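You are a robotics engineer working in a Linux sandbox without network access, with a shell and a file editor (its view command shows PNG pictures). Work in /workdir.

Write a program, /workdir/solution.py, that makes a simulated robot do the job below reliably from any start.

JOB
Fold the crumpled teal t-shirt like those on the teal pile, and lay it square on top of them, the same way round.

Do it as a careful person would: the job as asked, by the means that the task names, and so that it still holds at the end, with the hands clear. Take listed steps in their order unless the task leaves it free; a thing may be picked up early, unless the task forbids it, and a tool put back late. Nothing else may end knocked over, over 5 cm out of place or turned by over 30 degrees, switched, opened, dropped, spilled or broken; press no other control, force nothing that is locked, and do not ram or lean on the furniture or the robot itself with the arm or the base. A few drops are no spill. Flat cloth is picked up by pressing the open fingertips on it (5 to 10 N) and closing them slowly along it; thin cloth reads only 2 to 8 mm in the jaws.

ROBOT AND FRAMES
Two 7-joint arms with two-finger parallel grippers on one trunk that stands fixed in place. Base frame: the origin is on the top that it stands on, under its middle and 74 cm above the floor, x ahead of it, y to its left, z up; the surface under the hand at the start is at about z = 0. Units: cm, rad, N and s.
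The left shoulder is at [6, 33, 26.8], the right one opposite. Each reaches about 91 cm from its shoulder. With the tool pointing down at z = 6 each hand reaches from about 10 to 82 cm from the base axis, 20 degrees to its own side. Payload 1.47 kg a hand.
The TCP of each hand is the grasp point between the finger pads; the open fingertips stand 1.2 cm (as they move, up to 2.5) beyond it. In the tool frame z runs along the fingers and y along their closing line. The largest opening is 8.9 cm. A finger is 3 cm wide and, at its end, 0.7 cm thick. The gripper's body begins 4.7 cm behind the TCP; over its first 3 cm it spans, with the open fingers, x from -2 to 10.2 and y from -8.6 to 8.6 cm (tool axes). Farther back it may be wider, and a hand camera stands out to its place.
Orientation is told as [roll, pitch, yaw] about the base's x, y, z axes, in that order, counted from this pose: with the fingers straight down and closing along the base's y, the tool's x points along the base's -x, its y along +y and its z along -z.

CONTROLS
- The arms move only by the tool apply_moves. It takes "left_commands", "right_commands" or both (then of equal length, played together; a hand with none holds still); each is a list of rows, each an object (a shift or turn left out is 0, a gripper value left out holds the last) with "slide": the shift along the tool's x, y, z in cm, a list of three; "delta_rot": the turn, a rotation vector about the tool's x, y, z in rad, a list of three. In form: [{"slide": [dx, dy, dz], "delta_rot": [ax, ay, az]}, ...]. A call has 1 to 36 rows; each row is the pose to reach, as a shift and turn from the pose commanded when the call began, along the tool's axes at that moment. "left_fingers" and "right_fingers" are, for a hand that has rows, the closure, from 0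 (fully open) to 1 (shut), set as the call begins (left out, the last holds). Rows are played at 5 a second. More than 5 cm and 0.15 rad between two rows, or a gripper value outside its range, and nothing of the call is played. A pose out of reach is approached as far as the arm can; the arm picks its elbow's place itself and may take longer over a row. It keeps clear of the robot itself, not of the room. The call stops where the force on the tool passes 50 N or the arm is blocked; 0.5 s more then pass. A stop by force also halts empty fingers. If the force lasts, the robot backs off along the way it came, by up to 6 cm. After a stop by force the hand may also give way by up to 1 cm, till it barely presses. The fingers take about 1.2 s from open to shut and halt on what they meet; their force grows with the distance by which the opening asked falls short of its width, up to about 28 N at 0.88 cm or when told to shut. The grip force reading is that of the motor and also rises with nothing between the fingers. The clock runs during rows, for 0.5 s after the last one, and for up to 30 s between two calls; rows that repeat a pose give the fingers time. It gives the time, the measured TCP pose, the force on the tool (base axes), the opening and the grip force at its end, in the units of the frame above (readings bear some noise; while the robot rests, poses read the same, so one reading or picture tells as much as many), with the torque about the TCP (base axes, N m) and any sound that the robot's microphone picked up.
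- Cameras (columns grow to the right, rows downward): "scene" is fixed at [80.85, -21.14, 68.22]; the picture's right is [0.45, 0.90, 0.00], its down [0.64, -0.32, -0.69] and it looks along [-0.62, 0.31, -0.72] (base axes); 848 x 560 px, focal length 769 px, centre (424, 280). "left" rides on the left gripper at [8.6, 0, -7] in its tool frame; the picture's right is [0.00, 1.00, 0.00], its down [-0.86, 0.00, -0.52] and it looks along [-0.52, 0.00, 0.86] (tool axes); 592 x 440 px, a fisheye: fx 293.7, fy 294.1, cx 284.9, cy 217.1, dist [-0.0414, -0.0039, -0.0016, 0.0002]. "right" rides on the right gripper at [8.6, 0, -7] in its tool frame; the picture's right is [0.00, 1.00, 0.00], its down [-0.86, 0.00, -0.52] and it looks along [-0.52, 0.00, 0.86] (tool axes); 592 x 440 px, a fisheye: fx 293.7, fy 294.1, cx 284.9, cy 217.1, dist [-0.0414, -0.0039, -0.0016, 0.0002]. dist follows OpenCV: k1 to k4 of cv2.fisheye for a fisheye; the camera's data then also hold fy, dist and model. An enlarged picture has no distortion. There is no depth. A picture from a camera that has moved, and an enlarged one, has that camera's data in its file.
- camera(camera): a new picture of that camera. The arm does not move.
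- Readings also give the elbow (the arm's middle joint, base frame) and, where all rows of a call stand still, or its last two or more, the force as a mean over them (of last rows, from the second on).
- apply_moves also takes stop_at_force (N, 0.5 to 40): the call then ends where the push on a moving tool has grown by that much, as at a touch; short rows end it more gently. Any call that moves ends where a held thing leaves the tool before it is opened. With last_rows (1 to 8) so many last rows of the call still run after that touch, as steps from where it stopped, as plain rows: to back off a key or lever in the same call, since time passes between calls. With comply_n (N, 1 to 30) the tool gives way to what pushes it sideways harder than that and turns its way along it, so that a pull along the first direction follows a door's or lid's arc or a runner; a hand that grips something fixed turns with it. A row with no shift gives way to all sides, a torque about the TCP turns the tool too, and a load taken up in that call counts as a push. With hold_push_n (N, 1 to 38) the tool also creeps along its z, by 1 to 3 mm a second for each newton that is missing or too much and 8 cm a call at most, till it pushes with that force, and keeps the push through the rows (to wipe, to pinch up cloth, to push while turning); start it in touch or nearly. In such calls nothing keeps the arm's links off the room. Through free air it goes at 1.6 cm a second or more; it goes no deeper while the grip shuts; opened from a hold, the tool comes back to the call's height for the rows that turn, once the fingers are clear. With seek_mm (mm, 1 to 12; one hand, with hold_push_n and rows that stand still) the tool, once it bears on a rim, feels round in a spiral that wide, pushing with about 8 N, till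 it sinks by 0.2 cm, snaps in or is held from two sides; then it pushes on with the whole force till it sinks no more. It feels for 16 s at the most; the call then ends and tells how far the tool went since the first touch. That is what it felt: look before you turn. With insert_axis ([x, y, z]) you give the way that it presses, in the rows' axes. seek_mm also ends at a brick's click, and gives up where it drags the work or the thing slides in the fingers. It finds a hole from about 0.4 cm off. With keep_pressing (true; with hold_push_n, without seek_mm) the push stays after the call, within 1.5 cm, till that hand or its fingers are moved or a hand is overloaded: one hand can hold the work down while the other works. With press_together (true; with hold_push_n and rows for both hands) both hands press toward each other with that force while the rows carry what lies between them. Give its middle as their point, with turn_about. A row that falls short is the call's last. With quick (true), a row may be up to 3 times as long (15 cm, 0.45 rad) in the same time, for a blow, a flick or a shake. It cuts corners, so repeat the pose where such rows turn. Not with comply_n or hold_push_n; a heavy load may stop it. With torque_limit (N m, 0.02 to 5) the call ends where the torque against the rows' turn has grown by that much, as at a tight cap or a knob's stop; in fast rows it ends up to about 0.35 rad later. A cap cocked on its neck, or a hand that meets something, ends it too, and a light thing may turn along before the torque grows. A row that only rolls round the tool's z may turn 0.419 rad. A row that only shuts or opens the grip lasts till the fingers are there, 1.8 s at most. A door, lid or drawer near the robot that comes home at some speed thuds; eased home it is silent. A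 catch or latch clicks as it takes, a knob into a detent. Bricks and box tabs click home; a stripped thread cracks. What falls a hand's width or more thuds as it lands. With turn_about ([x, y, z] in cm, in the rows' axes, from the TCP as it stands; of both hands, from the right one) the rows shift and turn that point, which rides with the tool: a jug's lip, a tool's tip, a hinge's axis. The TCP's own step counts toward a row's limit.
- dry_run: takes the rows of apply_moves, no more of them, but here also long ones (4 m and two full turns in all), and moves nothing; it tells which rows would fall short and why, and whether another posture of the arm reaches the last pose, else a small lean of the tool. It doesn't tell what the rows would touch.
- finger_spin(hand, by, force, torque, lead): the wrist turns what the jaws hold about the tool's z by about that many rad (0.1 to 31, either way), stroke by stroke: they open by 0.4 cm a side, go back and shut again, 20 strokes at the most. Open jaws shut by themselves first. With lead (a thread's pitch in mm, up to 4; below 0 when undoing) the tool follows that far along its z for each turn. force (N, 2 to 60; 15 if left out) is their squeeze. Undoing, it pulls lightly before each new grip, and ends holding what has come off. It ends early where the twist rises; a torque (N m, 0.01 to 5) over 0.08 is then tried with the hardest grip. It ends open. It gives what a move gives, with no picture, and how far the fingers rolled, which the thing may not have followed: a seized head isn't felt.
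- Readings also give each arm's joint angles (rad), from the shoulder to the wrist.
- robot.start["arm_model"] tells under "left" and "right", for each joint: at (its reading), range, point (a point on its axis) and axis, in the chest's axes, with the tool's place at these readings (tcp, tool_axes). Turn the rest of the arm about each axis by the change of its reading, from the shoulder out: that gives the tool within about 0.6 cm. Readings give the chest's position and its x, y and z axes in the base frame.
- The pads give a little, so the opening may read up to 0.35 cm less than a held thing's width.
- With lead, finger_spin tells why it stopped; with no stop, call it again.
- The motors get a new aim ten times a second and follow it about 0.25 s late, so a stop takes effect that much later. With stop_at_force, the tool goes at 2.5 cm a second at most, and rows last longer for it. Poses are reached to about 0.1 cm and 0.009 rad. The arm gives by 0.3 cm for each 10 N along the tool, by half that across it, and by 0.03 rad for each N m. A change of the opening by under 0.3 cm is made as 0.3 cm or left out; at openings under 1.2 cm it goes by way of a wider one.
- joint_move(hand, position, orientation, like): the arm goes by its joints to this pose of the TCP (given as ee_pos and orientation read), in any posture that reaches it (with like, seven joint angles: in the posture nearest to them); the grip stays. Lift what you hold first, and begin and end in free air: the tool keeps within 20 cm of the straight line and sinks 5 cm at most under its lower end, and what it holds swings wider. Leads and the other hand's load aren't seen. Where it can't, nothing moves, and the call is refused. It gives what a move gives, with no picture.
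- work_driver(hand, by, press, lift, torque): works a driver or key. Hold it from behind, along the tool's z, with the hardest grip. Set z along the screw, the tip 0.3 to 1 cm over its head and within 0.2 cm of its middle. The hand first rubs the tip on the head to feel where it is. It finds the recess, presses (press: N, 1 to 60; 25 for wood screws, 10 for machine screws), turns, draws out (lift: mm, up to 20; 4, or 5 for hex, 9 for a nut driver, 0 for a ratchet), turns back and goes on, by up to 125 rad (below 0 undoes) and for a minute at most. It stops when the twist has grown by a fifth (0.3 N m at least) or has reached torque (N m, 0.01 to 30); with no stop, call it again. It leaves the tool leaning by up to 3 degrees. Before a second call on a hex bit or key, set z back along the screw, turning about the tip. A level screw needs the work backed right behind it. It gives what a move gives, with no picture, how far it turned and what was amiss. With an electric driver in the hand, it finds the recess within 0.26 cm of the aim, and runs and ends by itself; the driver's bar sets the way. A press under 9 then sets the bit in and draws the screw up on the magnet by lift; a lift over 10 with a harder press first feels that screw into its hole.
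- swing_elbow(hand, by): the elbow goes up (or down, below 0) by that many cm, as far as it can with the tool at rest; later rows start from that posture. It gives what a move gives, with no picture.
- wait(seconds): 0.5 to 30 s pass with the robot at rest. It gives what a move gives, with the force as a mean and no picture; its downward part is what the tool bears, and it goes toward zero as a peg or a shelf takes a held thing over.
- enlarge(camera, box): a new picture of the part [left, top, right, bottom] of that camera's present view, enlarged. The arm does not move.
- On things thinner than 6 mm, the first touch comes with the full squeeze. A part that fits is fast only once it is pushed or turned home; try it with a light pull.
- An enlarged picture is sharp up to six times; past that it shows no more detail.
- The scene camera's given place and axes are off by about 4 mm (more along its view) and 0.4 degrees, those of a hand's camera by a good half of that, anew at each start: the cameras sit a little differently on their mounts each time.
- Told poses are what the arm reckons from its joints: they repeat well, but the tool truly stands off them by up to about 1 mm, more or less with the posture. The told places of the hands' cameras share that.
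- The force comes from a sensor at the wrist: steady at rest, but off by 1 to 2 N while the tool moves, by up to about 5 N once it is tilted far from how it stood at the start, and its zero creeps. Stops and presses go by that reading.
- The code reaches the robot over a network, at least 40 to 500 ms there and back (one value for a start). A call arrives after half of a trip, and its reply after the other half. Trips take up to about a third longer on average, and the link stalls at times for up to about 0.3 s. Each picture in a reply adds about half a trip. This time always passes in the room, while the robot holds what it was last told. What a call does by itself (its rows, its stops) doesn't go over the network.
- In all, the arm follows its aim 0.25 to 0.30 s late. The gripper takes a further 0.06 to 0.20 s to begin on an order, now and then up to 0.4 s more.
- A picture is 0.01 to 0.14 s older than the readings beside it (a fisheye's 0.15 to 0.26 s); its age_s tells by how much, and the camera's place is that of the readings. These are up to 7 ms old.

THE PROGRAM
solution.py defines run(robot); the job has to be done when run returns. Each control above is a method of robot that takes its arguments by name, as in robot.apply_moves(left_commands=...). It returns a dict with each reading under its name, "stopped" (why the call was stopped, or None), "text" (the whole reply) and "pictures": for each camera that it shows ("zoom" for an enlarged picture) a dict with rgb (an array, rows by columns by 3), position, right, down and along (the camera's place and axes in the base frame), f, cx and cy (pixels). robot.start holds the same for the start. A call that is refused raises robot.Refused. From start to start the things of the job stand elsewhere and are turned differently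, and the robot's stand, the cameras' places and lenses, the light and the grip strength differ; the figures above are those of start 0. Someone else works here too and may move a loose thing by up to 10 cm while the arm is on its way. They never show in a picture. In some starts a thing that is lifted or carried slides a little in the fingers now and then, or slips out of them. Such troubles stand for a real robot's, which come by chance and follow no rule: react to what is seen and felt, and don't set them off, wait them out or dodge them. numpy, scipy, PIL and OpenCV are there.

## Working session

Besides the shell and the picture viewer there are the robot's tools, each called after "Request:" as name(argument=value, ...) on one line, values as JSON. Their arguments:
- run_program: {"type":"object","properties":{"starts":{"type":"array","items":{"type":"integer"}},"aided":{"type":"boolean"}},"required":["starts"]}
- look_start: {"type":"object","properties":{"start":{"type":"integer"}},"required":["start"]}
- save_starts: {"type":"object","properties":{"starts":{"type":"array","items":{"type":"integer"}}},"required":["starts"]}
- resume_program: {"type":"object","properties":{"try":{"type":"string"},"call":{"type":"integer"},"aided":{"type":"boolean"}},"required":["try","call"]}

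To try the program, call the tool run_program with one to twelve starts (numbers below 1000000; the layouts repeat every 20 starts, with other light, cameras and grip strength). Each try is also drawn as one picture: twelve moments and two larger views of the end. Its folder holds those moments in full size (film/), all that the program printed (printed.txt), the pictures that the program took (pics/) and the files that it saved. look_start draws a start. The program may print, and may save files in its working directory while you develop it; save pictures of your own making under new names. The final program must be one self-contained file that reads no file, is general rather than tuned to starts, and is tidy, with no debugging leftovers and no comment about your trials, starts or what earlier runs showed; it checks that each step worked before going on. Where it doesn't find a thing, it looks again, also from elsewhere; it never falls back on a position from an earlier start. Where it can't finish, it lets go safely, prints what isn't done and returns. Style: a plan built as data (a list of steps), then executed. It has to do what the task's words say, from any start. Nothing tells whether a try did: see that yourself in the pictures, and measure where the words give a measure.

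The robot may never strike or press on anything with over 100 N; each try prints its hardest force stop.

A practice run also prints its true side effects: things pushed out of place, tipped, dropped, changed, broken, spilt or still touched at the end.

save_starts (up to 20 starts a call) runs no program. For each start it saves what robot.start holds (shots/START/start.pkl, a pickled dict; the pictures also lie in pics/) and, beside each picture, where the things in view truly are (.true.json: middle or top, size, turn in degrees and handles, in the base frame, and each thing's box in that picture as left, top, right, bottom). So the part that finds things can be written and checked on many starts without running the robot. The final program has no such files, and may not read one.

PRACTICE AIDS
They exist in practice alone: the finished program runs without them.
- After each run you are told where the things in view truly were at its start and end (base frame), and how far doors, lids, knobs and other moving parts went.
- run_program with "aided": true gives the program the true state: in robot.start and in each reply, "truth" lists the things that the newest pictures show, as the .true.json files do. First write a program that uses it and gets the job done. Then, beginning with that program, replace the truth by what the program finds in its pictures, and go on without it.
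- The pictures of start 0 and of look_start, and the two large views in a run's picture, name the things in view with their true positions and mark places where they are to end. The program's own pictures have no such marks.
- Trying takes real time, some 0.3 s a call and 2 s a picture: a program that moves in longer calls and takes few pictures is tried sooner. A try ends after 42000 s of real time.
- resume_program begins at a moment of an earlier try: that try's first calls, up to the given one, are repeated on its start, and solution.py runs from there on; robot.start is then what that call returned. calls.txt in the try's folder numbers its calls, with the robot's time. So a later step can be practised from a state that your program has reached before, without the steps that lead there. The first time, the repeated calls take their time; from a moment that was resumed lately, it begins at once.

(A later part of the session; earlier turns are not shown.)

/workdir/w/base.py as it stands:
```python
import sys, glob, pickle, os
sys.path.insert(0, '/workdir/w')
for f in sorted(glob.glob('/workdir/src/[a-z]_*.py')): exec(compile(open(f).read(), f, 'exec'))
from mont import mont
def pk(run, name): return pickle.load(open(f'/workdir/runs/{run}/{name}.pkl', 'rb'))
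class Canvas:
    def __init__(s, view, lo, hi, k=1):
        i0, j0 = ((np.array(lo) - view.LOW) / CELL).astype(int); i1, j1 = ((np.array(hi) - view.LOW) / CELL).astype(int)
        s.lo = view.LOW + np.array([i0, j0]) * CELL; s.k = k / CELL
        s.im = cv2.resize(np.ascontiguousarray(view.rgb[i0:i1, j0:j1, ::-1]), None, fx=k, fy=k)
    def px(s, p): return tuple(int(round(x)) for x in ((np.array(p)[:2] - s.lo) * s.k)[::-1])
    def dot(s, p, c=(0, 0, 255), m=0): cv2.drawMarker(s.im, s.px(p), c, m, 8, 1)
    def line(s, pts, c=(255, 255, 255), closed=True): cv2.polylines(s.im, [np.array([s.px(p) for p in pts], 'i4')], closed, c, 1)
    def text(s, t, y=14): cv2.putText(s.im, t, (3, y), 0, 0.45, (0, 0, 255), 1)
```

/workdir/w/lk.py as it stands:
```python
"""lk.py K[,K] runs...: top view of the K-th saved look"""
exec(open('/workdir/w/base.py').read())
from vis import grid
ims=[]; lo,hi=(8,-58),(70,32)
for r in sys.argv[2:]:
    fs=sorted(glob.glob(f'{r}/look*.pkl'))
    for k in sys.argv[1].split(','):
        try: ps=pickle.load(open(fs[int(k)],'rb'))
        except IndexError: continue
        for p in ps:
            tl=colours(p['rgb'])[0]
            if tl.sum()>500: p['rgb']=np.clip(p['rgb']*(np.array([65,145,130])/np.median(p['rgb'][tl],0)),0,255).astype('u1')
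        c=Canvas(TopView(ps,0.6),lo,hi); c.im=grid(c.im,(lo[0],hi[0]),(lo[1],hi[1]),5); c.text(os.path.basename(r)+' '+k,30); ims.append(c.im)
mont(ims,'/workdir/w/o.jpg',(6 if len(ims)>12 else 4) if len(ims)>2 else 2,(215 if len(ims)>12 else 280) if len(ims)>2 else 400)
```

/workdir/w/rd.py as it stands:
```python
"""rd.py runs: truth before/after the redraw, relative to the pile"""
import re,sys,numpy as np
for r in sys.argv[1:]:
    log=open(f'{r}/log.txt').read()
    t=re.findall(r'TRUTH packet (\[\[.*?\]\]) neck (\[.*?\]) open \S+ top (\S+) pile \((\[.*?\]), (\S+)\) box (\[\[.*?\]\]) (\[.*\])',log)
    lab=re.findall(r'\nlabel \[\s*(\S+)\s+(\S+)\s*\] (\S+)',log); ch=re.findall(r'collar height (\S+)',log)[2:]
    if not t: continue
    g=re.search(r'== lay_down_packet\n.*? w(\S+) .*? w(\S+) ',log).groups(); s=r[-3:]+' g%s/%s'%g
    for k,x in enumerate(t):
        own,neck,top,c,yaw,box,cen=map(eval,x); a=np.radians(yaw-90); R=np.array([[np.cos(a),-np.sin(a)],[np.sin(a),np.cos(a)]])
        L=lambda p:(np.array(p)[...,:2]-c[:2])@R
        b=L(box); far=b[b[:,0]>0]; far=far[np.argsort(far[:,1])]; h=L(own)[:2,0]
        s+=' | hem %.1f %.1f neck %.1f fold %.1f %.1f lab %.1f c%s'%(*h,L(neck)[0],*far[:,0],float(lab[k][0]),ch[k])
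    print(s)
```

View /workdir/w/o.jpg

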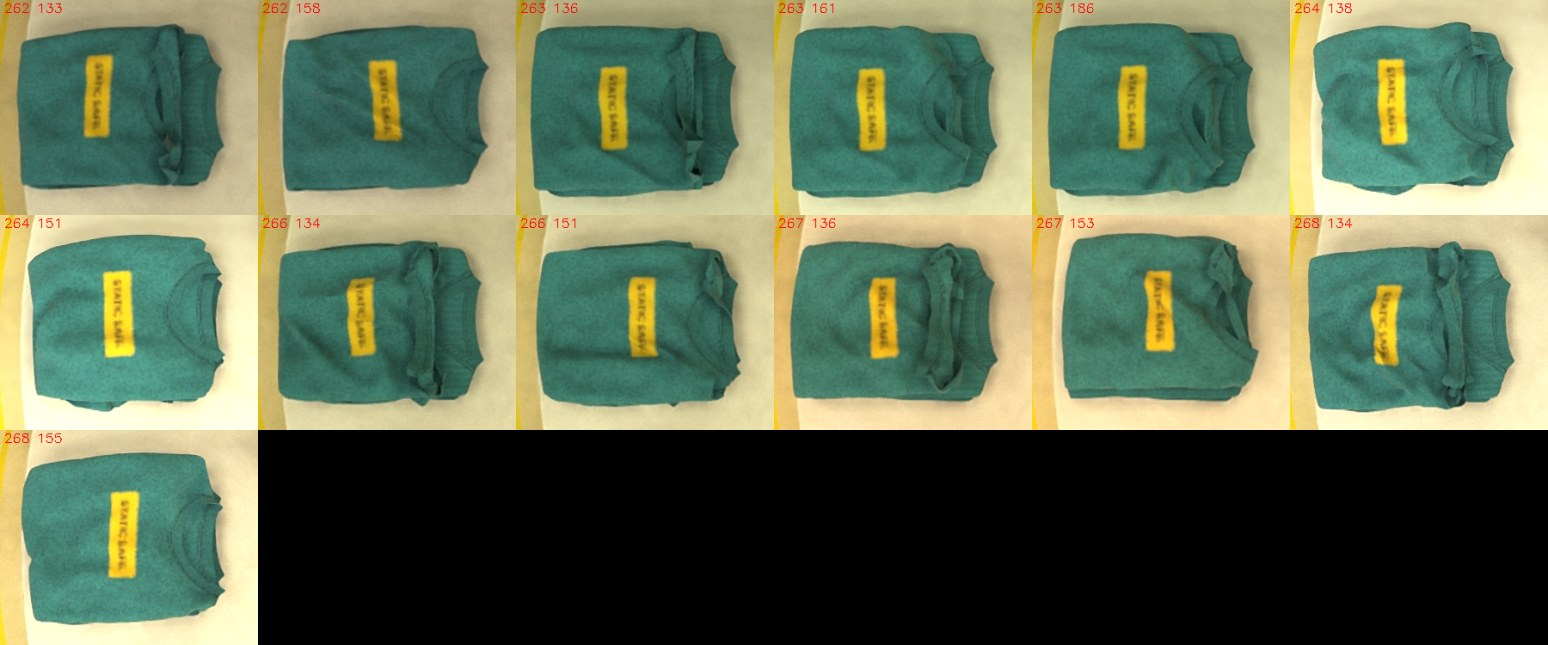

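```bash
cd /workdir; python3 w/lk.py 1,2,3,4,5,6 runs/082_start269; cp w/o.jpg w/a.jpg;  python3 w/lk.py 0,1,2,3,4,5 runs/082_start26[04] runs/082_start269 ; for s in 263 266 267; do echo $s; sed -n '/== draw_sh/,$p' runs/082_start$s/log.txt | grep '^#' | sed -E 's/ o[^ ]* / /g; s/ j[^ ]* e[^ ]*//g' | head -14; done
```

```text
263
#137 t=237 apply 34.7,57.1,24.5 F-0.2,0.1,-0.8 w4.77 g0 | 34.4,32.8,24.5 F0.0,-0.2,-0.5 w4.77 g0
#138 t=239 apply 34.6,57.0,11.8 F-0.4,0.3,-1.1 w4.77 g0 | 34.8,33.0,11.9 F0.0,-0.2,-0.4 w4.77 g0
#139 t=242 apply 34.6,57.2,6.9 F-0.5,0.4,1.3 w4.77 g0 | 34.6,33.1,6.9 F-0.1,-0.2,1.3 w4.77 g0
#140 t=244 apply 37.2,57.2,7.1 F-3.7,-0.1,8.8 w0.22 g21 | 37.0,33.1,7.2 F-1.5,0.1,3.2 w0.0 g16
#141 t=245 apply 37.2,57.2,7.1 F-3.5,-0.1,8.7 w0.22 g21 | 37.1,33.0,6.9 F-1.2,0.5,1.6 w4.0 g0
#142 t=246 apply 37.2,57.2,7.1 F-3.3,0.0,8.6 w0.22 g21 | 35.3,33.0,11.7 F0.1,-0.2,-0.4 w5.29 g0
#143 t=249 apply 37.2,57.2,7.1 F-3.1,0.0,8.6 w0.22 g21 | 35.1,33.0,6.8 F0.1,-0.2,0.1 w5.29 g0
#144 t=251 apply 37.2,57.2,7.1 F-3.2,0.0,8.5 w0.22 g21 | 37.9,33.0,7.0 F-0.2,0.4,2.4 w0.0 g16
#145 t=253 apply 37.2,57.2,7.1 F-3.1,-0.1,8.4 w0.22 g21 | 37.9,33.0,6.9 F-0.7,0.1,0.1 w4.0 g0
#146 t=254 apply 37.2,57.2,7.1 F-2.8,0.0,8.4 w0.22 g21 | 35.6,33.0,11.7 F0.2,-0.2,-0.2 w5.81 g0
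#147 t=257 apply 37.2,57.2,7.1 F-2.7,0.1,8.2 w0.22 g21 | 35.7,33.0,6.7 F0.0,0.0,-0.1 w5.81 g0
#148 t=259 apply 37.2,57.2,7.1 F-2.7,0.0,8.2 w0.22 g21 | 38.6,33.0,6.9 F-1.1,0.0,0.9 w0.0 g13
#149 t=260 apply 37.2,57.2,7.1 F-2.5,0.1,8.1 w0.22 g21 | 38.6,33.0,6.8 F-0.4,-0.3,-0.1 w4.0 g0
#150 t=262 apply 37.2,57.2,7.1 F-2.3,0.2,8.0 w0.22 g21 | 36.2,33.0,11.6 F0.0,-0.1,-0.3 w6.29 g0
266
#135 t=238 apply 35.3,57.2,24.5 F0.1,-0.1,-0.2 w4.81 g0 | 34.9,32.8,24.4 F0.7,-0.2,0.8 w4.75 g0
#136 t=240 apply 35.2,57.3,11.8 F0.2,-0.1,-0.3 w4.81 g0 | 35.4,33.1,11.8 F0.2,-0.2,0.6 w4.75 g0
#137 t=243 apply 35.2,57.2,7.0 F0.3,0.4,2.6 w4.81 g0 | 35.2,33.1,7.0 F0.1,0.1,2.6 w4.81 g0
#138 t=245 apply 37.6,57.2,7.0 F-2.5,0.9,7.0 w0.0 g23 | 37.6,33.1,7.2 F-1.5,0.3,4.4 w0.13 g28
#139 t=248 apply 37.6,57.3,7.2 F-0.5,0.2,0.6 w4.0 g0 | 37.6,33.1,7.2 F-1.6,0.2,4.5 w0.13 g28
#140 t=249 apply 35.8,57.0,11.3 F0.2,-0.1,-0.2 w5.27 g0 | 37.6,33.1,7.2 F-1.5,0.0,4.5 w0.13 g28
#141 t=252 apply 35.8,57.2,6.9 F0.6,-0.5,1.7 w5.33 g0 | 37.6,33.1,7.2 F-1.5,0.2,4.4 w0.13 g28
#142 t=253 apply 38.5,57.3,7.2 F-1.9,0.5,7.3 w0.36 g28 | 37.6,33.1,7.2 F-1.5,0.2,4.4 w0.13 g28
#144 t=258 apply 32.8,57.2,9.8 F0.7,0.0,-0.3 w0.36 g28 | 32.9,32.9,9.8 F0.5,-0.4,1.2 w0.07 g28
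#145 t=260 apply 32.8,57.2,9.8 F0.5,-0.1,0.0 w5.53 g0 | 32.9,32.9,9.8 F0.5,-0.4,0.8 w5.47 g0
#146 t=263 apply 31.7,57.3,21.6 F0.3,-0.5,-0.4 w5.53 g0 | 31.8,32.9,21.5 F0.5,-0.3,0.9 w5.47 g0
#147 t=265 apply 31.7,57.3,21.6 F0.4,-0.4,-0.2 w5.53 g0 | 38.5,5.6,30.2 F0.2,0.0,0.5 w5.47 g0
#148 t=267 apply 42.5,54.9,38.0 F-0.3,0.2,0.0 w8.87 g0 | 38.5,5.6,30.1 F0.0,0.3,0.2 w5.47 g0
#150 t=269 apply 52.5,54.8,38.0 F-0.2,0.3,0.1 w8.87 g0 | 38.5,5.6,30.1 F0.0,0.3,0.0 w5.47 g0
267
#137 t=277 apply 33.7,47.0,24.5 F-0.2,0.8,0.6 w4.83 g0 | 34.4,23.0,24.4 F-0.2,0.3,-0.1 w4.77 g0
#138 t=280 apply 33.4,47.1,11.7 F-0.3,0.9,0.5 w4.83 g0 | 34.6,23.0,11.9 F0.1,0.2,0.0 w4.77 g0
#139 t=283 apply 33.6,46.9,6.9 F-0.3,0.7,0.7 w4.83 g0 | 34.6,23.0,7.0 F-0.2,0.4,2.6 w4.77 g0
#140 t=285 apply 36.0,47.1,6.9 F0.0,0.5,0.6 w0.0 g22 | 37.0,23.1,7.1 F-0.7,1.0,4.5 w0.0 g23
#141 t=288 apply 36.0,47.1,6.9 F-0.3,0.6,0.8 w4.0 g0 | 37.0,23.1,7.2 F-0.6,0.0,0.5 w4.0 g0
#142 t=289 apply 34.0,47.0,11.8 F0.4,0.5,0.3 w5.28 g0 | 35.0,22.9,11.4 F0.0,0.5,0.0 w5.28 g0
#143 t=293 apply 34.2,47.0,6.8 F0.1,0.4,1.1 w5.28 g0 | 35.1,23.1,6.8 F0.0,0.2,1.4 w5.31 g0
#144 t=295 apply 36.7,47.0,6.9 F-0.4,0.5,1.0 w0.24 g28 | 37.7,23.1,7.1 F-1.3,0.2,4.6 w0.19 g28
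#146 t=300 apply 32.9,47.2,10.0 F-0.1,0.7,0.7 w0.24 g28 | 32.9,22.6,9.8 F-0.1,0.2,0.0 w0.16 g28
#147 t=303 apply 32.9,47.2,10.1 F-0.2,0.7,0.7 w5.52 g0 | 33.0,22.7,9.8 F-0.2,0.3,0.0 w5.44 g0
#148 t=305 apply 31.9,47.2,21.9 F0.2,1.1,0.6 w5.52 g0 | 31.7,22.7,21.8 F-0.1,0.3,0.1 w5.44 g0
#149 t=308 apply 31.9,47.3,21.9 F0.1,1.0,0.5 w5.52 g0 | 38.6,-4.4,30.0 F0.1,0.3,0.0 w5.44 g0
#150 t=310 apply 42.3,44.7,38.0 F-0.3,1.2,0.1 w8.88 g0 | 38.6,-4.4,30.0 F0.0,0.4,0.0 w5.44 g0
#152 t=312 apply 52.3,44.7,37.9 F-0.5,1.3,-0.1 w8.88 g0 | 38.7,-4.3,30.0 F0.1,0.7,-0.1 w5.44 g0
```

View /workdir/w/o.jpg

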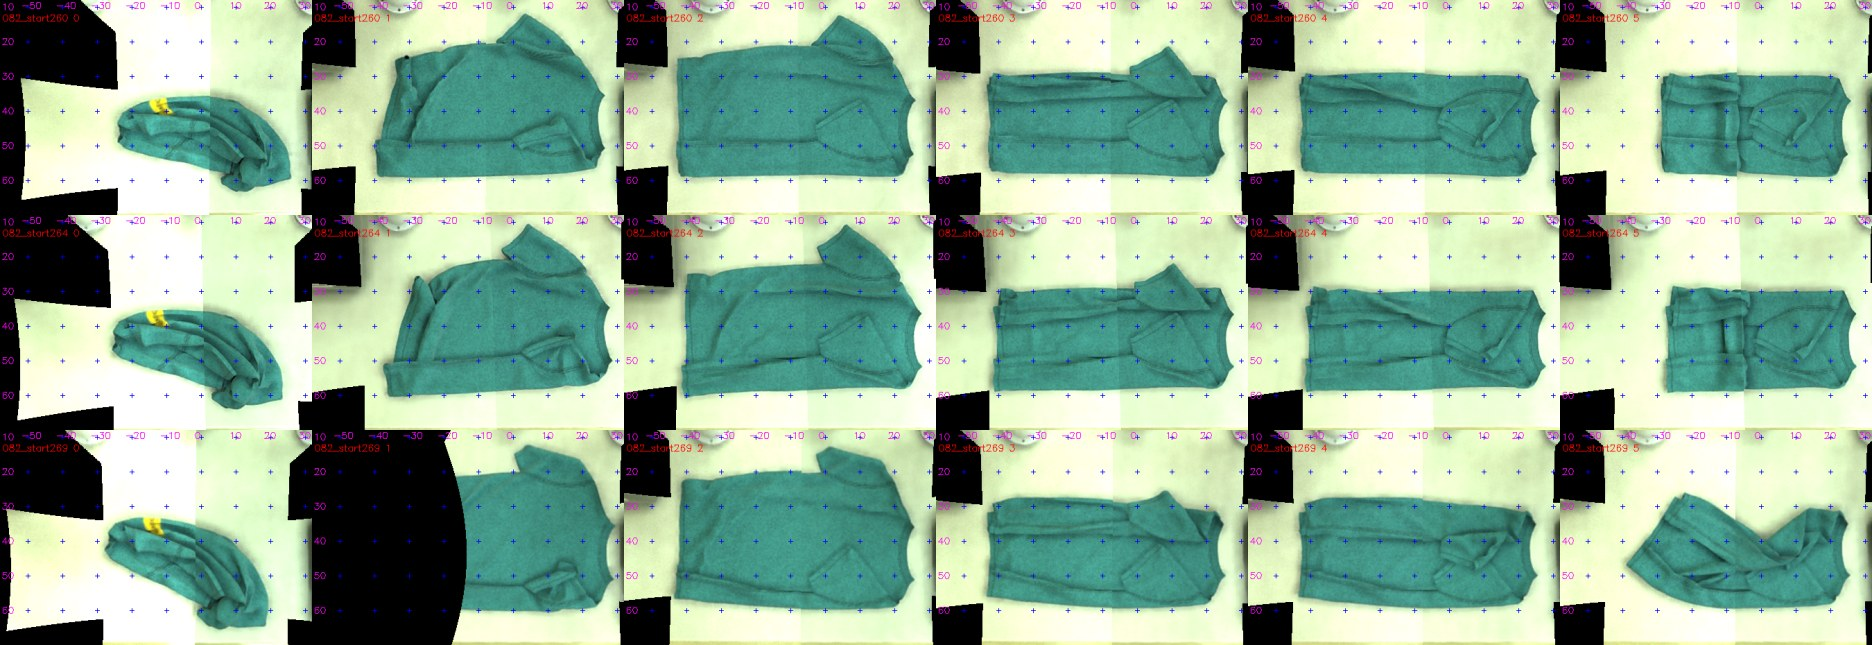

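```bash
cd /workdir; for n in 053 054 055 056 057 058 059 060; do rs=$(ls -d runs/${n}_*); r=$(echo $rs | cut -d' ' -f1); echo == $n $(echo $rs | wc -w) $(grep -o -E "\b(deep|drop|stop|over|tilt|label|grip|lift|outside|pin)=(\([^)]*\)|[-0-9.]+)" $r/solution.py | tr '\n' ' '); sed -n '/^def vary/,/^def resume2/p' $r/solution.py | head -5 | cut -c1-200; python3 w/rd.py $rs 2>/dev/null | cut -c1-150; done
```

```text
== 053 1 stop=27 pin=0.9 outside=0.8 drop=27 tilt=0.35 deep=10.2
def vary():
    P["push"] = 5
    if START % 2: P["deep"] = 9.2; P["stop"] = 28
def resume2(job):
== 054 12 stop=27 pin=0.9 outside=0.8 drop=27 tilt=0.35 deep=10.2
def vary():
    P["push"] = 5
    if START % 2: P["deep"] = 9.2; P["stop"] = 28
def resume2(job):
== 055 1 grip=(12.3, 11) lift=7 label=-0.9 over=0.25 stop=24.5 pin=0.9 outside=0.8 drop=27 tilt=0.35 deep=10.2
def vary():
    P["push"] = 4
def resume2(job):
== 056 1 grip=(12.0, 10.5) lift=18 label=-0.9 over=0.25 stop=24.5 pin=0.9 outside=0.8 drop=27 tilt=0.35 deep=10.2
def vary():
    P["push"] = 4
def resume2(job):
== 057 1 grip=(12.4, 12) lift=18 label=-0.9 over=0.25 stop=24.5 pin=0.9 outside=0.8 drop=27 tilt=0.35 deep=10.2
def vary():
    P["push"] = 4
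def resume2(job):
== 058 1 grip=(12.4, 12) lift=18 label=-0.9 over=0.25 stop=24.5 pin=0.9 outside=0.8 drop=27 tilt=0.35 deep=10.2
def vary():
    pass
def resume2(job):
== 059 12 grip=(12.4, 12) lift=18 label=-1.7 over=0.25 stop=24.5 pin=0.9 outside=0.8 drop=28 tilt=0.35 deep=7.7
def vary():
    if START % 2: P["deep"] = 8.6
def resume2(job):
220 g0.76/0.48 | hem -9.0 -5.8 neck -9.9 fold 20.5 18.2 lab 5.7 c6.4 | hem -15.6 -12.4 neck -16.8 fold 14.0 14.6 lab -1.7 c6.2
221 g0.72/0.43 | hem -8.1 -4.6 neck -10.5 fold 16.6 18.7 lab 4.9 c5.8 | hem -14.4 -9.2 neck -16.8 fold 14.7 14.8 lab -1.6 c4.4
222 g0.57/0.51 | hem -8.9 -7.1 neck -8.4 fold 22.7 21.1 lab 7.3 c5.6 | hem -19.0 -18.3 neck -18.5 fold 12.0 11.7 lab -3.7 c7.4
224 g0.65/0.35 | hem -7.0 -8.0 neck -10.2 fold 19.1 16.2 lab 5.7 c7.2 | hem -16.4 -13.4 neck -18.4 fold 12.8 13.1 lab -2.7 c6.8
227 g0.67/0.35 | hem -8.8 -10.0 neck -9.1 fold 18.7 18.1 lab 5.5 c6.4 | hem -17.6 -16.7 neck -17.4 fold 13.7 12.7 lab -1.9 c5.8
230 g0.81/0.64 | hem -10.2 -8.8 neck -8.3 fold 21.3 20.7 lab 5.2 c6.4 | hem -16.6 -15.2 neck -15.8 fold 13.7 13.9 lab -2.1 c6.6
231 g0.69/0.73 | hem -8.5 -9.0 neck -10.4 fold 19.9 21.2 lab 3.5 c6.0 | hem -9.1 -8.8 neck -14.1 fold 18.5 19.3 lab -0.6 c5.6
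232 g0.64/0.7 | hem -9.9 -7.9 neck -10.1 fold 20.9 21.2 lab 5.3 c6.4 | hem -16.6 -10.8 neck -17.1 fold 13.9 17.6 lab -1.9 c6.2
233 g0.83/0.61 | hem -7.2 -1.3 neck -7.3 fold 23.0 22.9 lab 4.7 c6.4 | hem -10.2 -7.0 neck -12.9 fold 20.0 16.7 lab -0.9 c7.0
239 g0.68/0.72 | hem -11.0 -8.5 neck -11.7 fold 19.2 21.2 lab 3.9 c5.4 | hem -10.9 -8.3 neck -16.8 fold 16.1 19.8 lab -1.2 c5.0
== 060 12 grip=(12.4, 12) lift=18 label=-1.6 over=0.42 stop=24.5 pin=0.9 outside=0.8 drop=27 tilt=0.35 deep=10.2
def vary():
    pass
def resume2(job):
240 g0.67/0.76 | hem -10.3 -6.9 neck -12.5 fold 19.8 20.7 lab 2.8 c5.8 | hem -10.3 -6.8 neck -15.9 fold 18.2 19.1 lab -0.7 c5.6
241 g0.88/0.48 | hem -9.5 -9.7 neck -10.9 fold 18.4 19.3 lab 3.0 c6.2 | hem -9.1 -9.5 neck -16.5 fold 16.5 17.4 lab -1.7 c5.6
242 g0.84/0.8 | hem -11.2 -9.5 neck -6.8 fold 20.0 20.0 lab 2.1 c7.0 | hem -10.8 -9.3 neck -14.8 fold 18.6 19.2 lab -0.1 c5.8
243 g0.83/0.8 | hem -9.9 -9.5 neck -13.3 fold 18.9 19.7 lab 2.1 c6.2 | hem -9.6 -9.3 neck -15.8 fold 18.7 18.7 lab -0.3 c5.6
244 g0.77/0.67 | hem -10.5 -6.4 neck -11.5 fold 19.4 19.8 lab 3.7 c6.4 | hem -14.5 -11.4 neck -16.4 fold 15.2 15.1 lab -1.4 c6.8
246 g0.72/0.8 | hem -10.1 -11.5 neck -13.0 fold 18.0 19.2 lab 2.2 c7.0 | hem -10.1 -11.4 neck -15.8 fold 16.9 17.8 lab -0.6 c6.4
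247 g0.86/1.05 | hem -11.5 -11.7 neck -6.2 fold 17.2 18.2 lab 1.9 c7.6
248 g0.96/1.2 | hem -12.5 -10.3 neck -9.0 fold 16.9 18.2 lab 0.8 c7.4 | hem -13.6 -9.9 neck -10.0 fold 15.6 17.5 lab 0.3 c7.0
249 g0.8/0.85 | hem -8.9 -9.6 neck -9.8 fold 21.1 19.5 lab 3.2 c6.0 | hem -7.9 -9.2 neck -14.4 fold 18.8 19.0 lab -0.2 c5.6
252 g0.69/0.76 | hem -10.7 -6.5 neck -11.7 fold 18.5 18.1 lab 3.3 c6.2 | hem -10.5 -6.0 neck -16.1 fold 17.2 15.2 lab -0.8 c5.4
254 g0.71/0.71 | hem -10.7 -8.8 neck -7.0 fold 20.1 21.0 lab 3.9 c5.8 | hem -14.9 -13.4 neck -16.3 fold 15.9 17.0 lab -1.1 c6.0
```

```bash
cd /workdir; prev=""; for n in $(ls runs | cut -c1-3 | sort -u); do r=$(ls -d runs/${n}_* | head -1); cur=$(grep -o -E "^(def|class) [A-Za-z_0-9]+" $r/solution.py | cut -d' ' -f2 | sort -u); new=$(comm -13 <(echo "$prev") <(echo "$cur") | tr '\n' ' ' | cut -c1-170); [ -n "$new" ] && echo $n $new; prev=$(echo -e "$prev\n$cur" | sort -u); done; cat runs/082_start260/calls.txt | sed -n 80,104p | cut -c1-100; grep -n "^==\|^#8[0-9]\|^#9" runs/082_start260/log.txt | cut -c1-60 | sed -n 20,50p
```

```text
003 Bot rpy run
005 P perp shirt show unit yaw_for
007 lean quiet_end
008 F calib grab hold print stretch
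009 reachable stretch_of survey tip
011 heap_hang look release
012 euler joints look2
013 arc grab2 unflip
014 Yaw go2 pairpose
015 edge_pose grab3 pile_look tipoff
018 Arms Blob Frame Move Pinch Release Spy TopView Trouble at_height cells closing_along disc free_of_hand hand_gap heading left_of pinch_pose project relief rows_through sav
019 Flat Heap Job Moved Pile Tauten carry check_hang check_laid check_packet check_pile check_strip colours fold_near_side fold_up_hem hang lay_out reaches sleeve_crest span_
020 check_folded_side descent lay_again raise_near_side take_far_side
021 fold_sleeve
022 tips_beyond
023 astride collar_offset holding_fold lay_down_packet lift_packet lower_packet over_pile resume
025 pat pats press
026 hang_over_pile holding_edge shoulders
027 holding_sides
030 holding_shoulders
034 rel
035 Peek bring_hem_nearer check_pleat fold_far_side neck_of over_far_side
036 lay_strip lift_strip
037 Gather shoulder_places
040 Flaw brush_collar check_collar check_sleeve
042 holding_up tip_collar_open
043 Slide draw_shoulders see_packet
045 check_open open_collar
047 Shake shakes
052 Stage check_face_down check_square find_collar print_goal resume2 say see_spread
053 Smooth smooth_shoulders
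058 check_smooth
060 topmost
061 Shot film
064 descent2
066 film2
069 at filmA filmB
072 shot
081 again find_crease hang_again see_shoulders side_ends spreading
80 127.0 s apply_moves
81 128.2 s apply_moves
82 130.4 s apply_moves
83 130.4 s camera
84 130.6 s camera
85 133.8 s apply_moves
86 135.4 s apply_moves
87 135.5 s camera
88 135.6 s camera
89 138.3 s apply_moves
90 139.9 s apply_moves
91 142.3 s apply_moves
92 143.7 s apply_moves
93 144.9 s apply_moves
94 147.7 s apply_moves
95 147.8 s camera
96 147.9 s camera
97 150.5 s apply_moves
98 150.6 s camera
99 152.0 s apply_moves
100 152.1 s camera
101 154.4 s joint_move
102 155.9 s joint_move
103 159.1 s apply_moves
104 162.6 s apply_moves
90:#82 t=130 apply 43.0,21.6,38.0 o0.00,0.35,1.57 F-0.4,-0.5
93:== bring_hem_nearer
95:#85 t=134 apply 28.5,-18.7,20.4 o-0.00,-0.00,1.55 F-0.2,-
96:#86 t=135 apply 30.1,-22.6,7.6 o-0.10,-0.00,1.55 F-0.1,-0
97:#89 t=138 apply 30.2,-22.7,2.7 o-0.10,0.01,1.56 F-0.3,-0.
98:#90 t=140 apply 30.3,-22.8,2.9 o-0.11,0.00,1.55 F0.4,-0.5
99:#91 t=142 apply 30.5,-9.6,4.8 o0.01,-0.00,1.55 F0.3,-0.5,
100:#92 t=144 apply 30.5,-9.6,4.8 o0.01,-0.00,1.55 F-0.4,-0.
101:#93 t=145 apply 30.5,-9.6,16.8 o0.01,-0.00,1.55 F0.2,-0.
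102:== check_strip
103:#94 t=148 apply 43.1,21.5,38.0 o-0.00,0.34,1.57 F0.0,-0.
106:== fold_up_hem
107:#97 t=150 apply 42.2,54.6,37.8 o0.00,0.35,1.57 F-0.3,-0.
108:#99 t=152 apply 52.2,54.7,37.9 o0.00,0.35,1.57 F0.0,-0.8
119:== lift_packet
130:== lay_down_packet
139:== see_packet
150:== draw_shoulders
159:== see_packet
```

```bash
cd /workdir; ls -d runs/036* runs/037*; r=$(ls -d runs/036*|head -1); sed -n '/^def lift_strip/,/^LAY/p' $r/solution.py | head -50; grep TRUTH $r/log.txt | cut -c1-220
```

```text
runs/036_start123
runs/037_start123
def lift_strip(job):
    """Lift the strip by its shoulders and turn it to hang face forward over the pile's collar."""
    flat, arms = job.flat, job.arms
    frame = flat.frame
    arms.unwind("right")
    pile = job.pile = job.see_pile(job.pile)
    arms.unwind("left", [-0.4, -0.3, -0.2, 2.0, 0.0, 1.4, -2.0])
    u, v = pile.frame.u, frame.v
    centre = np.mean([flat.sides(flat.top - b) for b in (9, 14, 19)])
    across = {hand: centre - SIDE[hand] * P["half"] for hand in HANDS}
    places = {hand: frame.place(a, flat.ends(a + SIDE[hand])[1] + P["outside"] - Z["jaw"] / 2) for hand, a in across.items()}
    middle, above, high = sum(places.values()) / 2, pile.frame.place(-Z["hem"], 0), Z["high"]
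    print("places", places)
    stations = [(middle - 4 * v, 10, v, 0), (middle - 15 * v, 35, v, 0), (middle - 25 * v, 55, v, 0), (middle - 30 * v, high - 3, v, 0),
                (middle - 20 * v, high, unit(v + u), 0), (above - 20 * v + 4 * u, high, u, 0.2), (above, high, u, 0.3)]
    return [Move({"left": [tips_at("left", xyz(places["left"] + 6 * u, 24), upright(heading(v) + 0.8))],
                  "right": [tips_at("right", xyz(places["right"] - 10 * v + 4 * u, 24), upright(heading(v) - 4))]}, Z["jaw"]),
            Pinch({hand: (places[hand], astride(hand, v, 0)) for hand in HANDS}, Z["jaw"], 0.0, shirt=flat.blob),
            Move(holding_shoulders(stations[:4]), rest=2), Peek(), Move(holding_shoulders(stations[3:]), step=3, rest=6)]


def lay_strip(job):
    """Lay the lower half out from the pile's collar to its fold, and the upper half back over it."""
    length, high, low, stop, tilt = job.pile.length, Z["high"] - job.pile.top, Z["low"], Z["stop"], Z["tilt"]
    first = length / 2 + Z["hem"]
    return [Move(over_pile(job, [(first - 1, high - 3, 0.3), (first / 2, (high + low) / 2, 0.4), (-Z["turn"], low, 0.5)]), step=3), Peek(),
            Move(over_pile(job, [(0, low - 6, 0.4), (stop - 17, 16.5, 0.3), (stop - 10, 11, 0.3), (stop - 4, 6.5, tilt), (stop, 3.2, tilt)]), step=3), Peek(),
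            Release(opening=P["open"], draw=False),
            Move(over_pile(job, [(stop + 4, 5, tilt - 0.17), (stop + 5, 10, tilt - 0.2), (stop, 20, 0)]))]


PLAN[-4:] = [(lift_strip, None), (lay_strip, check_pile)]


# ---- development harness
import os, re, time, builtins, json
START = int((re.findall(r"start(\d+)", os.getcwd()) or [0])[0])
_log = open("log.txt", "a")
def print(*a, **k):
    builtins.print(*a, file=_log); _log.flush()
class Spy:
    def __init__(s, r): s.r = r; s.start = r.start; s.Refused = r.Refused; s.t0 = time.time(); s.n = 0; s.truth = {}; s.note(r.start)
    def note(s, l):
        for t in l.get("truth") or []: s.truth.setdefault(t["name"], {}); s.truth[t["name"]][t["centre"][2] > 2.5 if "folded" in t["name"] else 0] = t
    def __getattr__(s, name):
        def call(**k):
            l = getattr(s.r, name)(**k); s.n += 1; s.note(l)
            if name in ("apply_moves", "joint_move", "wait", "swing_elbow"):
                extra = [x for x in l["text"].split("\n") if not x.startswith(("t:", "left_", "right_", "chest", "left joints", "right joints"))]
                f = lambda v, n=1: ",".join(f"{x:.{n}f}" for x in v)
   TRUTH peek [[50.2, -15.0, 1.7], [39.3, -10.5, 1.0], [31.0, -11.7, 47.9], [49.8, -14.4, 50.3]] neck [40.4, -5.1, 61.3] open 0.08 top 65.6 pile ([47.0, 45.0, 2.9], 91.0) box [[29.5, -8.3, 64.2], [32.6, -16.9, 43.3], [57
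   TRUTH  [[33.0, 27.3, 7.9], [32.7, 56.0, 4.3], [32.9, 56.4, 49.8], [26.7, 36.8, 57.1]] neck [40.6, 48.9, 64.2] open 0.1 top 69.9 pile ([47.0, 45.0, 2.9], 91.0) box [[31.5, 27.4, 11.8], [35.4, 28.2, 7.7], [38.6, 58.2, 6
   TRUTH peek [[34.9, 29.6, 0.2], [32.1, 56.3, 4.5], [62.0, 52.4, 16.8], [64.1, 40.4, 21.9]] neck [70.6, 48.3, 31.1] open 0.35 top 35.6 pile ([47.0, 45.0, 2.9], 91.0) box [[29.7, 58.9, 4.6], [34.6, 27.8, 2.4], [70.0, 33.
   TRUTH peek [[35.1, 29.8, 0.2], [31.7, 56.4, 4.3], [50.4, 50.0, 5.6], [43.3, 33.9, 5.3]] neck [39.7, 48.7, 8.0] open 0.28 top 10.2 pile ([47.0, 45.0, 2.9], 91.0) box [[31.6, 61.3, 4.7], [33.6, 28.3, 2.8], [56.6, 30.0, 
   TRUTH  [[35.1, 30.6, 0.2], [31.7, 56.6, 4.1], [49.7, 50.3, 5.5], [43.5, 33.6, 5.4]] neck [39.4, 49.0, 7.3] open 0.28 top 10.1 pile ([47.0, 45.0, 2.9], 91.0) box [[29.9, 60.3, 4.1], [33.4, 28.5, 2.2], [57.6, 30.8, 6.0]
```

View /workdir/runs/036_start123/film.png

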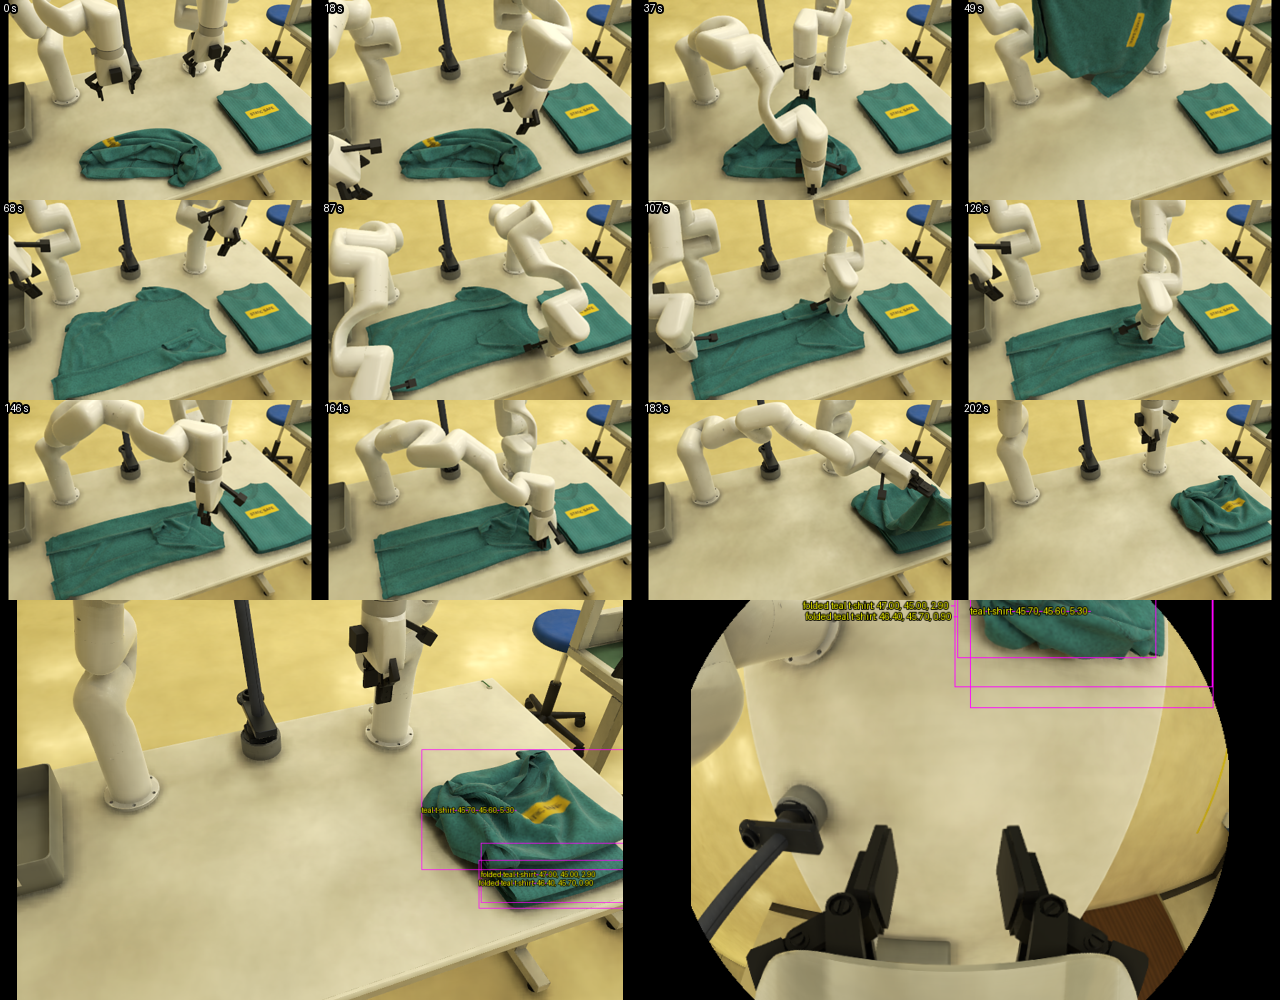

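```bash
cd /workdir; ls runs | cut -c1-3 | uniq -c | awk '$1>3{printf "%s:%s ",$2,$1}'; echo; sed -n '/^def brush_collar/,/^def check_pile/p' src_042/f_job.py | head -30; for r in runs/040* runs/041* runs/042*; do echo $r $(grep -c "== brush" $r/log.txt) $(sed -n '/== lay_down/,$p' $r/log.txt | grep -o -E "neck \[[-0-9.]+|== brush" | tr '\n' ' '); done; for r in runs/059* runs/060* runs/082*; do echo $r $(sed -n '/== draw_sh/,$p' $r/log.txt | grep '^#' | grep -o -E "w[0-9.]+" | paste - - | awk '{a=substr($1,2)+0;b=substr($2,2)+0; if(a<1.5&&b<1.5) printf "%s/%s ",a,b}' | cut -c1-80); done
```

```text
008:7 010:4 011:6 018:12 019:12 020:12 021:12 022:12 031:12 035:12 039:12 040:12 052:12 054:12 059:12 060:12 082:12 
def brush_collar(job):
    """Pass the open fingers low over the collar, to lay back what still stands up."""
    pile = job.pile
    job.arms.unwind("right")
    if P.get("before"): job.see_pile(pile); truth(job.arms.robot, "before brush")
    axes = upright(heading(pile.frame.u) + np.pi)
    way = [pinch_pose("left", pile.frame.place(a - pile.length / 2, 0), axes, WIDEST, pile.top + height)
           for a, height in ((9, 10), (9, 3), (6.5, P["brush"] + 0.3), (0, P["brush"]), (0, 12))]
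    aside = xyz(job.bench.place(-5, -30), 32), job.bench.axes("right")
    return [Move({"right": [aside]}), Move({"left": way[:1]}, WIDEST), Move({"left": way[1:]}, step=1.5)]


class Peek:
    def do(self, arms):
        arms.robot.camera(camera="left")
        if P["scene"]: arms.robot.camera(camera="right"); arms.robot.camera(camera="scene")
        truth(arms.robot, "peek")


def check_pile(job):
runs/040_start160 1 neck [66.0 neck [38.2 neck [37.3 neck [31.7 == brush neck [31.7 neck [31.1
runs/040_start161 1 neck [62.9 neck [34.6 neck [34.5 neck [30.5 == brush neck [30.5 neck [25.7
runs/040_start162 1 neck [67.3 neck [39.2 neck [33.4 neck [31.2 == brush neck [31.2 neck [31.1
runs/040_start163 1 neck [67.1 neck [39.0 neck [36.5 neck [31.4 == brush neck [31.4 neck [29.1
runs/040_start164 1 neck [62.2 neck [39.1 neck [37.0 neck [31.1 == brush neck [31.1 neck [29.3
runs/040_start167 1 neck [67.2 neck [38.3 neck [36.3 neck [30.6 == brush neck [30.6 neck [30.6
runs/040_start168 1 neck [62.2 neck [34.1 neck [33.4 neck [26.6 == brush neck [26.6 neck [24.8
runs/040_start169 1 neck [68.3 neck [40.1 neck [38.7 neck [32.5 == brush neck [32.5 neck [31.2
runs/040_start170 1 neck [68.0 neck [40.0 neck [39.8 neck [29.7 == brush neck [29.7 neck [27.8
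runs/040_start172 0
runs/040_start173 1 neck [66.1 neck [38.4 neck [31.1 neck [30.6 == brush neck [30.6 neck [30.5
runs/040_start179 1 neck [61.8 neck [33.8 neck [33.0 neck [26.5 == brush neck [26.5 neck [23.7
runs/041_start172 0
runs/042_start172 0
runs/059_start220 0.56/0.41 0.48/0.41
runs/059_start221 0.43/0.29 0.43/0.29
runs/059_start222 0.89/0.97 0.76/0.84
runs/059_start224 0.43/0.65 0.43/0.65 0.43/0.59
runs/059_start227 0.51/0.61 0.38/0.61 0.35/0.48
runs/059_start228
runs/059_start230 0.52/0.4 0.44/0.36
runs/059_start231 0.23/0.23 0.23/0.23
runs/059_start232 0.38/0.61 0.35/0.58
runs/059_start233 0.61/0 0.58/0.25 0.58/0.22
runs/059_start235
runs/059_start239 0.4/0.32 0.36/0.32
runs/060_start240 0.32/0.32 0.32/0.27
runs/060_start241 0.32/0.52 0.32/0.36
runs/060_start242 0.2/0.2 0.2/0.2
runs/060_start243 0.32/0.26 0.32/0.26
runs/060_start244 0.43/0.41 0.43/0.31
runs/060_start246 0.32/0.29 0.32/0.29
runs/060_start247 0.16/0.55 0.16/0.55
runs/060_start248 0/0 0.16/0.16 0.16/0.16
runs/060_start249 0.35/0 0.35/0.15 0.35/0.15
runs/060_start252 0.36/0.23 0.36/0.23
runs/060_start254 0.31/0.25 0.28/0.19
runs/060_start255
runs/082_start260 0.21/0.35 0.21/0.35
runs/082_start261 0.36/0.27 0.36/0.27
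runs/082_start262 0/0.16 0/0.16 0/0.16 0.2/0.16 0.2/0.16
runs/082_start263 0.22/0 0.22/0 0.22/0 0.22/0 0.22/0 0/0 0.41/0 0.41/0 0.41/0 0.41/0 0/0 0/0 0/0 0
runs/082_start264 0.23/0.23 0.23/0.23
runs/082_start266 0/0.13 0.36/0.13 0.36/0.07
runs/082_start267 0/0 0.24/0.19 0.24/0.16
runs/082_start268 0/0 0.16/0 0.16/0.2 0.16/0.2
runs/082_start269
runs/082_start270 0.3/0.46 0.3/0.42
runs/082_start271 0.2/0.23 0.2/0.23
runs/082_start273 0.57/0.27 0.49/0.27 0.49/0.27
```

```bash
cd /workdir; for s in 260 263 266 267; do echo $s; grep -E "^felt|^pile" runs/082_start$s/log.txt | cut -c1-330; sed -n '/== lay_down/,/== see_packet/p' runs/082_start$s/log.txt | grep -E '^#|TRUTH' | sed -E 's/ j[^ ]* e[^ ]*//g; s/ open.*//' | tail -6; done; cat runs/082_start260/pics/*scene.json | head -30 | tr -d '\n '
```

```text
260
felt 3.710009999986667
pile Pile(frame=Frame(origin=array([47.2, 45. ]), u=array([1., 0.])), length=36.400001525878906, width=28.800003051757812, top=2.2, label=Frame(origin=array([47.65, 44.99]), u=array([1.  , 0.02])), collar=2.2) bench Frame(origin=array([43.5, 25.1]), u=array([1., 0.]))
   TRUTH peek [[62.0, 36.8, 26.4], [65.6, 56.1, 25.1], [64.0, 41.1, 14.7], [66.2, 47.7, 15.2]] neck [66.1, 43.4, 27.0]
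#123 t=198 apply 39.6,56.8,8.6 o-0.35,0.00,1.57 F0.7,-1.2,-0.3 w0.8 g24 | 39.6,33.2,8.5 o-0.39,0.02,1.76 F2.3,0.2,1.8 w0.84 g22
   TRUTH peek [[38.1, 37.8, 8.5], [40.0, 56.2, 7.2], [48.9, 41.4, 4.5], [48.6, 48.3, 4.9]] neck [41.6, 43.9, 8.0]
#125 t=200 apply 39.6,56.8,8.6 o-0.35,0.00,1.57 F-0.2,-0.6,-0.9 w5.95 g0 | 39.6,33.2,8.5 o-0.38,0.02,1.76 F0.2,-0.3,-0.3 w6.05 g0
#126 t=202 apply 38.2,56.9,20.4 o-0.35,0.00,1.57 F-0.1,-0.5,-0.7 w5.95 g0 | 38.1,33.0,20.2 o-0.38,0.02,1.76 F0.0,0.2,-0.2 w6.05 g0
   TRUTH peek [[36.4, 38.0, 5.0], [38.5, 56.1, 5.0], [49.0, 41.4, 4.5], [48.7, 48.2, 4.9]] neck [35.5, 43.9, 4.1]
263
felt 3.72
pile Pile(frame=Frame(origin=array([47.2, 45.2]), u=array([1., 0.])), length=35.20000457763672, width=28.400001525878906, top=3.6, label=Frame(origin=array([47.59, 45.12]), u=array([1.  , 0.02])), collar=3.6) bench Frame(origin=array([43.5, 25.5]), u=array([1., 0.]))
   TRUTH peek [[63.3, 37.1, 26.6], [64.1, 56.2, 27.6], [64.7, 44.7, 14.1], [69.2, 45.1, 12.1]] neck [66.5, 44.3, 26.8]
#124 t=216 apply 39.4,56.8,8.9 o-0.35,0.00,1.57 F0.6,-0.5,-0.4 w1.0 g18 | 39.5,33.3,9.0 o-0.38,0.02,1.75 F1.0,0.2,0.8 w0.85 g16
   TRUTH peek [[39.0, 37.9, 7.5], [38.8, 56.2, 9.6], [49.6, 44.7, 4.4], [53.2, 45.8, 5.1]] neck [41.7, 44.8, 8.0]
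#126 t=218 apply 39.4,56.9,8.9 o-0.35,0.00,1.57 F-0.1,0.2,-0.9 w6.03 g0 | 39.4,33.3,8.9 o-0.38,0.02,1.75 F0.0,-0.1,-0.5 w5.96 g0
#127 t=220 apply 38.0,56.8,20.7 o-0.35,0.00,1.57 F-0.3,0.0,-0.8 w6.03 g0 | 37.9,33.1,20.5 o-0.38,0.02,1.75 F0.1,0.0,-1.5 w5.96 g0
   TRUTH peek [[37.4, 37.8, 5.7], [35.8, 56.4, 5.4], [49.6, 44.7, 4.4], [53.3, 45.8, 5.1]] neck [40.5, 44.9, 6.2]
266
felt 3.710031249934896
pile Pile(frame=Frame(origin=array([47.5, 45.1]), u=array([1., 0.])), length=35.39999580383301, width=28.19999885559082, top=3.0, label=Frame(origin=array([47.96, 45.04]), u=array([1.  , 0.01])), collar=2.8) bench Frame(origin=array([43.5, 25.5]), u=array([1., 0.]))
   TRUTH peek [[61.3, 35.8, 25.7], [65.4, 56.5, 25.3], [64.0, 41.2, 14.9], [66.8, 49.1, 17.9]] neck [67.3, 45.2, 24.7]
#125 t=224 apply 40.0,56.9,8.2 o-0.35,0.00,1.57 F1.3,-0.8,1.0 w0.92 g24 | 40.0,33.3,8.3 o-0.38,0.02,1.75 F2.3,0.3,3.5 w0.92 g23
   TRUTH peek [[37.3, 37.7, 8.1], [39.9, 56.6, 7.5], [48.7, 41.6, 4.4], [46.6, 49.6, 4.9]] neck [42.6, 45.9, 6.8]
#127 t=226 apply 40.0,56.9,8.1 o-0.35,0.01,1.57 F0.1,-0.4,-0.1 w6.05 g0 | 39.9,33.3,8.1 o-0.38,0.02,1.76 F1.0,-0.4,1.0 w5.99 g0
#128 t=228 apply 38.6,56.9,19.9 o-0.35,0.00,1.57 F0.4,-0.7,0.0 w6.05 g0 | 38.5,33.1,19.9 o-0.37,0.02,1.76 F0.7,-0.4,1.4 w5.96 g0
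   TRUTH peek [[36.4, 38.2, 5.4], [37.4, 57.7, 4.7], [48.7, 41.6, 4.4], [46.6, 49.7, 4.9]] neck [41.5, 46.0, 6.3]
267
felt 3.7200199999733337
pile Pile(frame=Frame(origin=array([47.3, 35. ]), u=array([1., 0.])), length=34.99999809265142, width=27.9999942779541, top=3.6, label=Frame(origin=array([47.68, 35.03]), u=array([1.  , 0.03])), collar=3.4) bench Frame(origin=array([43.5, 15.5]), u=array([1., 0.]))
   TRUTH peek [[63.2, 28.1, 28.2], [64.1, 42.5, 26.7], [64.2, 32.0, 13.3], [66.9, 39.0, 13.6]] neck [67.5, 34.9, 25.3]
#127 t=260 apply 39.4,46.7,9.0 o-0.35,0.00,1.57 F0.4,0.1,0.7 w0.99 g24 | 39.6,23.2,9.2 o-0.35,0.07,1.76 F1.1,1.3,0.9 w0.72 g25
   TRUTH peek [[38.1, 28.7, 9.7], [38.4, 42.7, 8.2], [49.8, 32.0, 4.4], [50.0, 39.1, 6.3]] neck [42.3, 34.9, 7.7]
#129 t=264 apply 39.4,46.7,8.8 o-0.35,0.01,1.57 F-0.2,1.1,0.5 w5.95 g0 | 39.5,23.3,9.0 o-0.35,0.07,1.76 F-0.2,0.1,-0.1 w5.95 g0
#130 t=265 apply 37.9,46.6,20.5 o-0.35,0.00,1.57 F-0.1,1.2,0.0 w5.95 g0 | 38.1,23.2,20.8 o-0.35,0.07,1.76 F-0.3,0.3,-0.5 w5.95 g0
   TRUTH peek [[35.7, 28.9, 5.0], [37.2, 42.3, 5.7], [49.9, 32.0, 4.4], [50.1, 39.0, 6.4]] neck [41.5, 35.0, 7.6]
{"position":[108.84,-7.26,92.5],"right":[0.133,0.9911,0.0],"down":[0.715,-0.0959,-0.6925],"along":[-0.6864,0.0921,-0.7214],"f":769.3,"cx":424.0,"cy":280.0,"age_s":0.093}
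```

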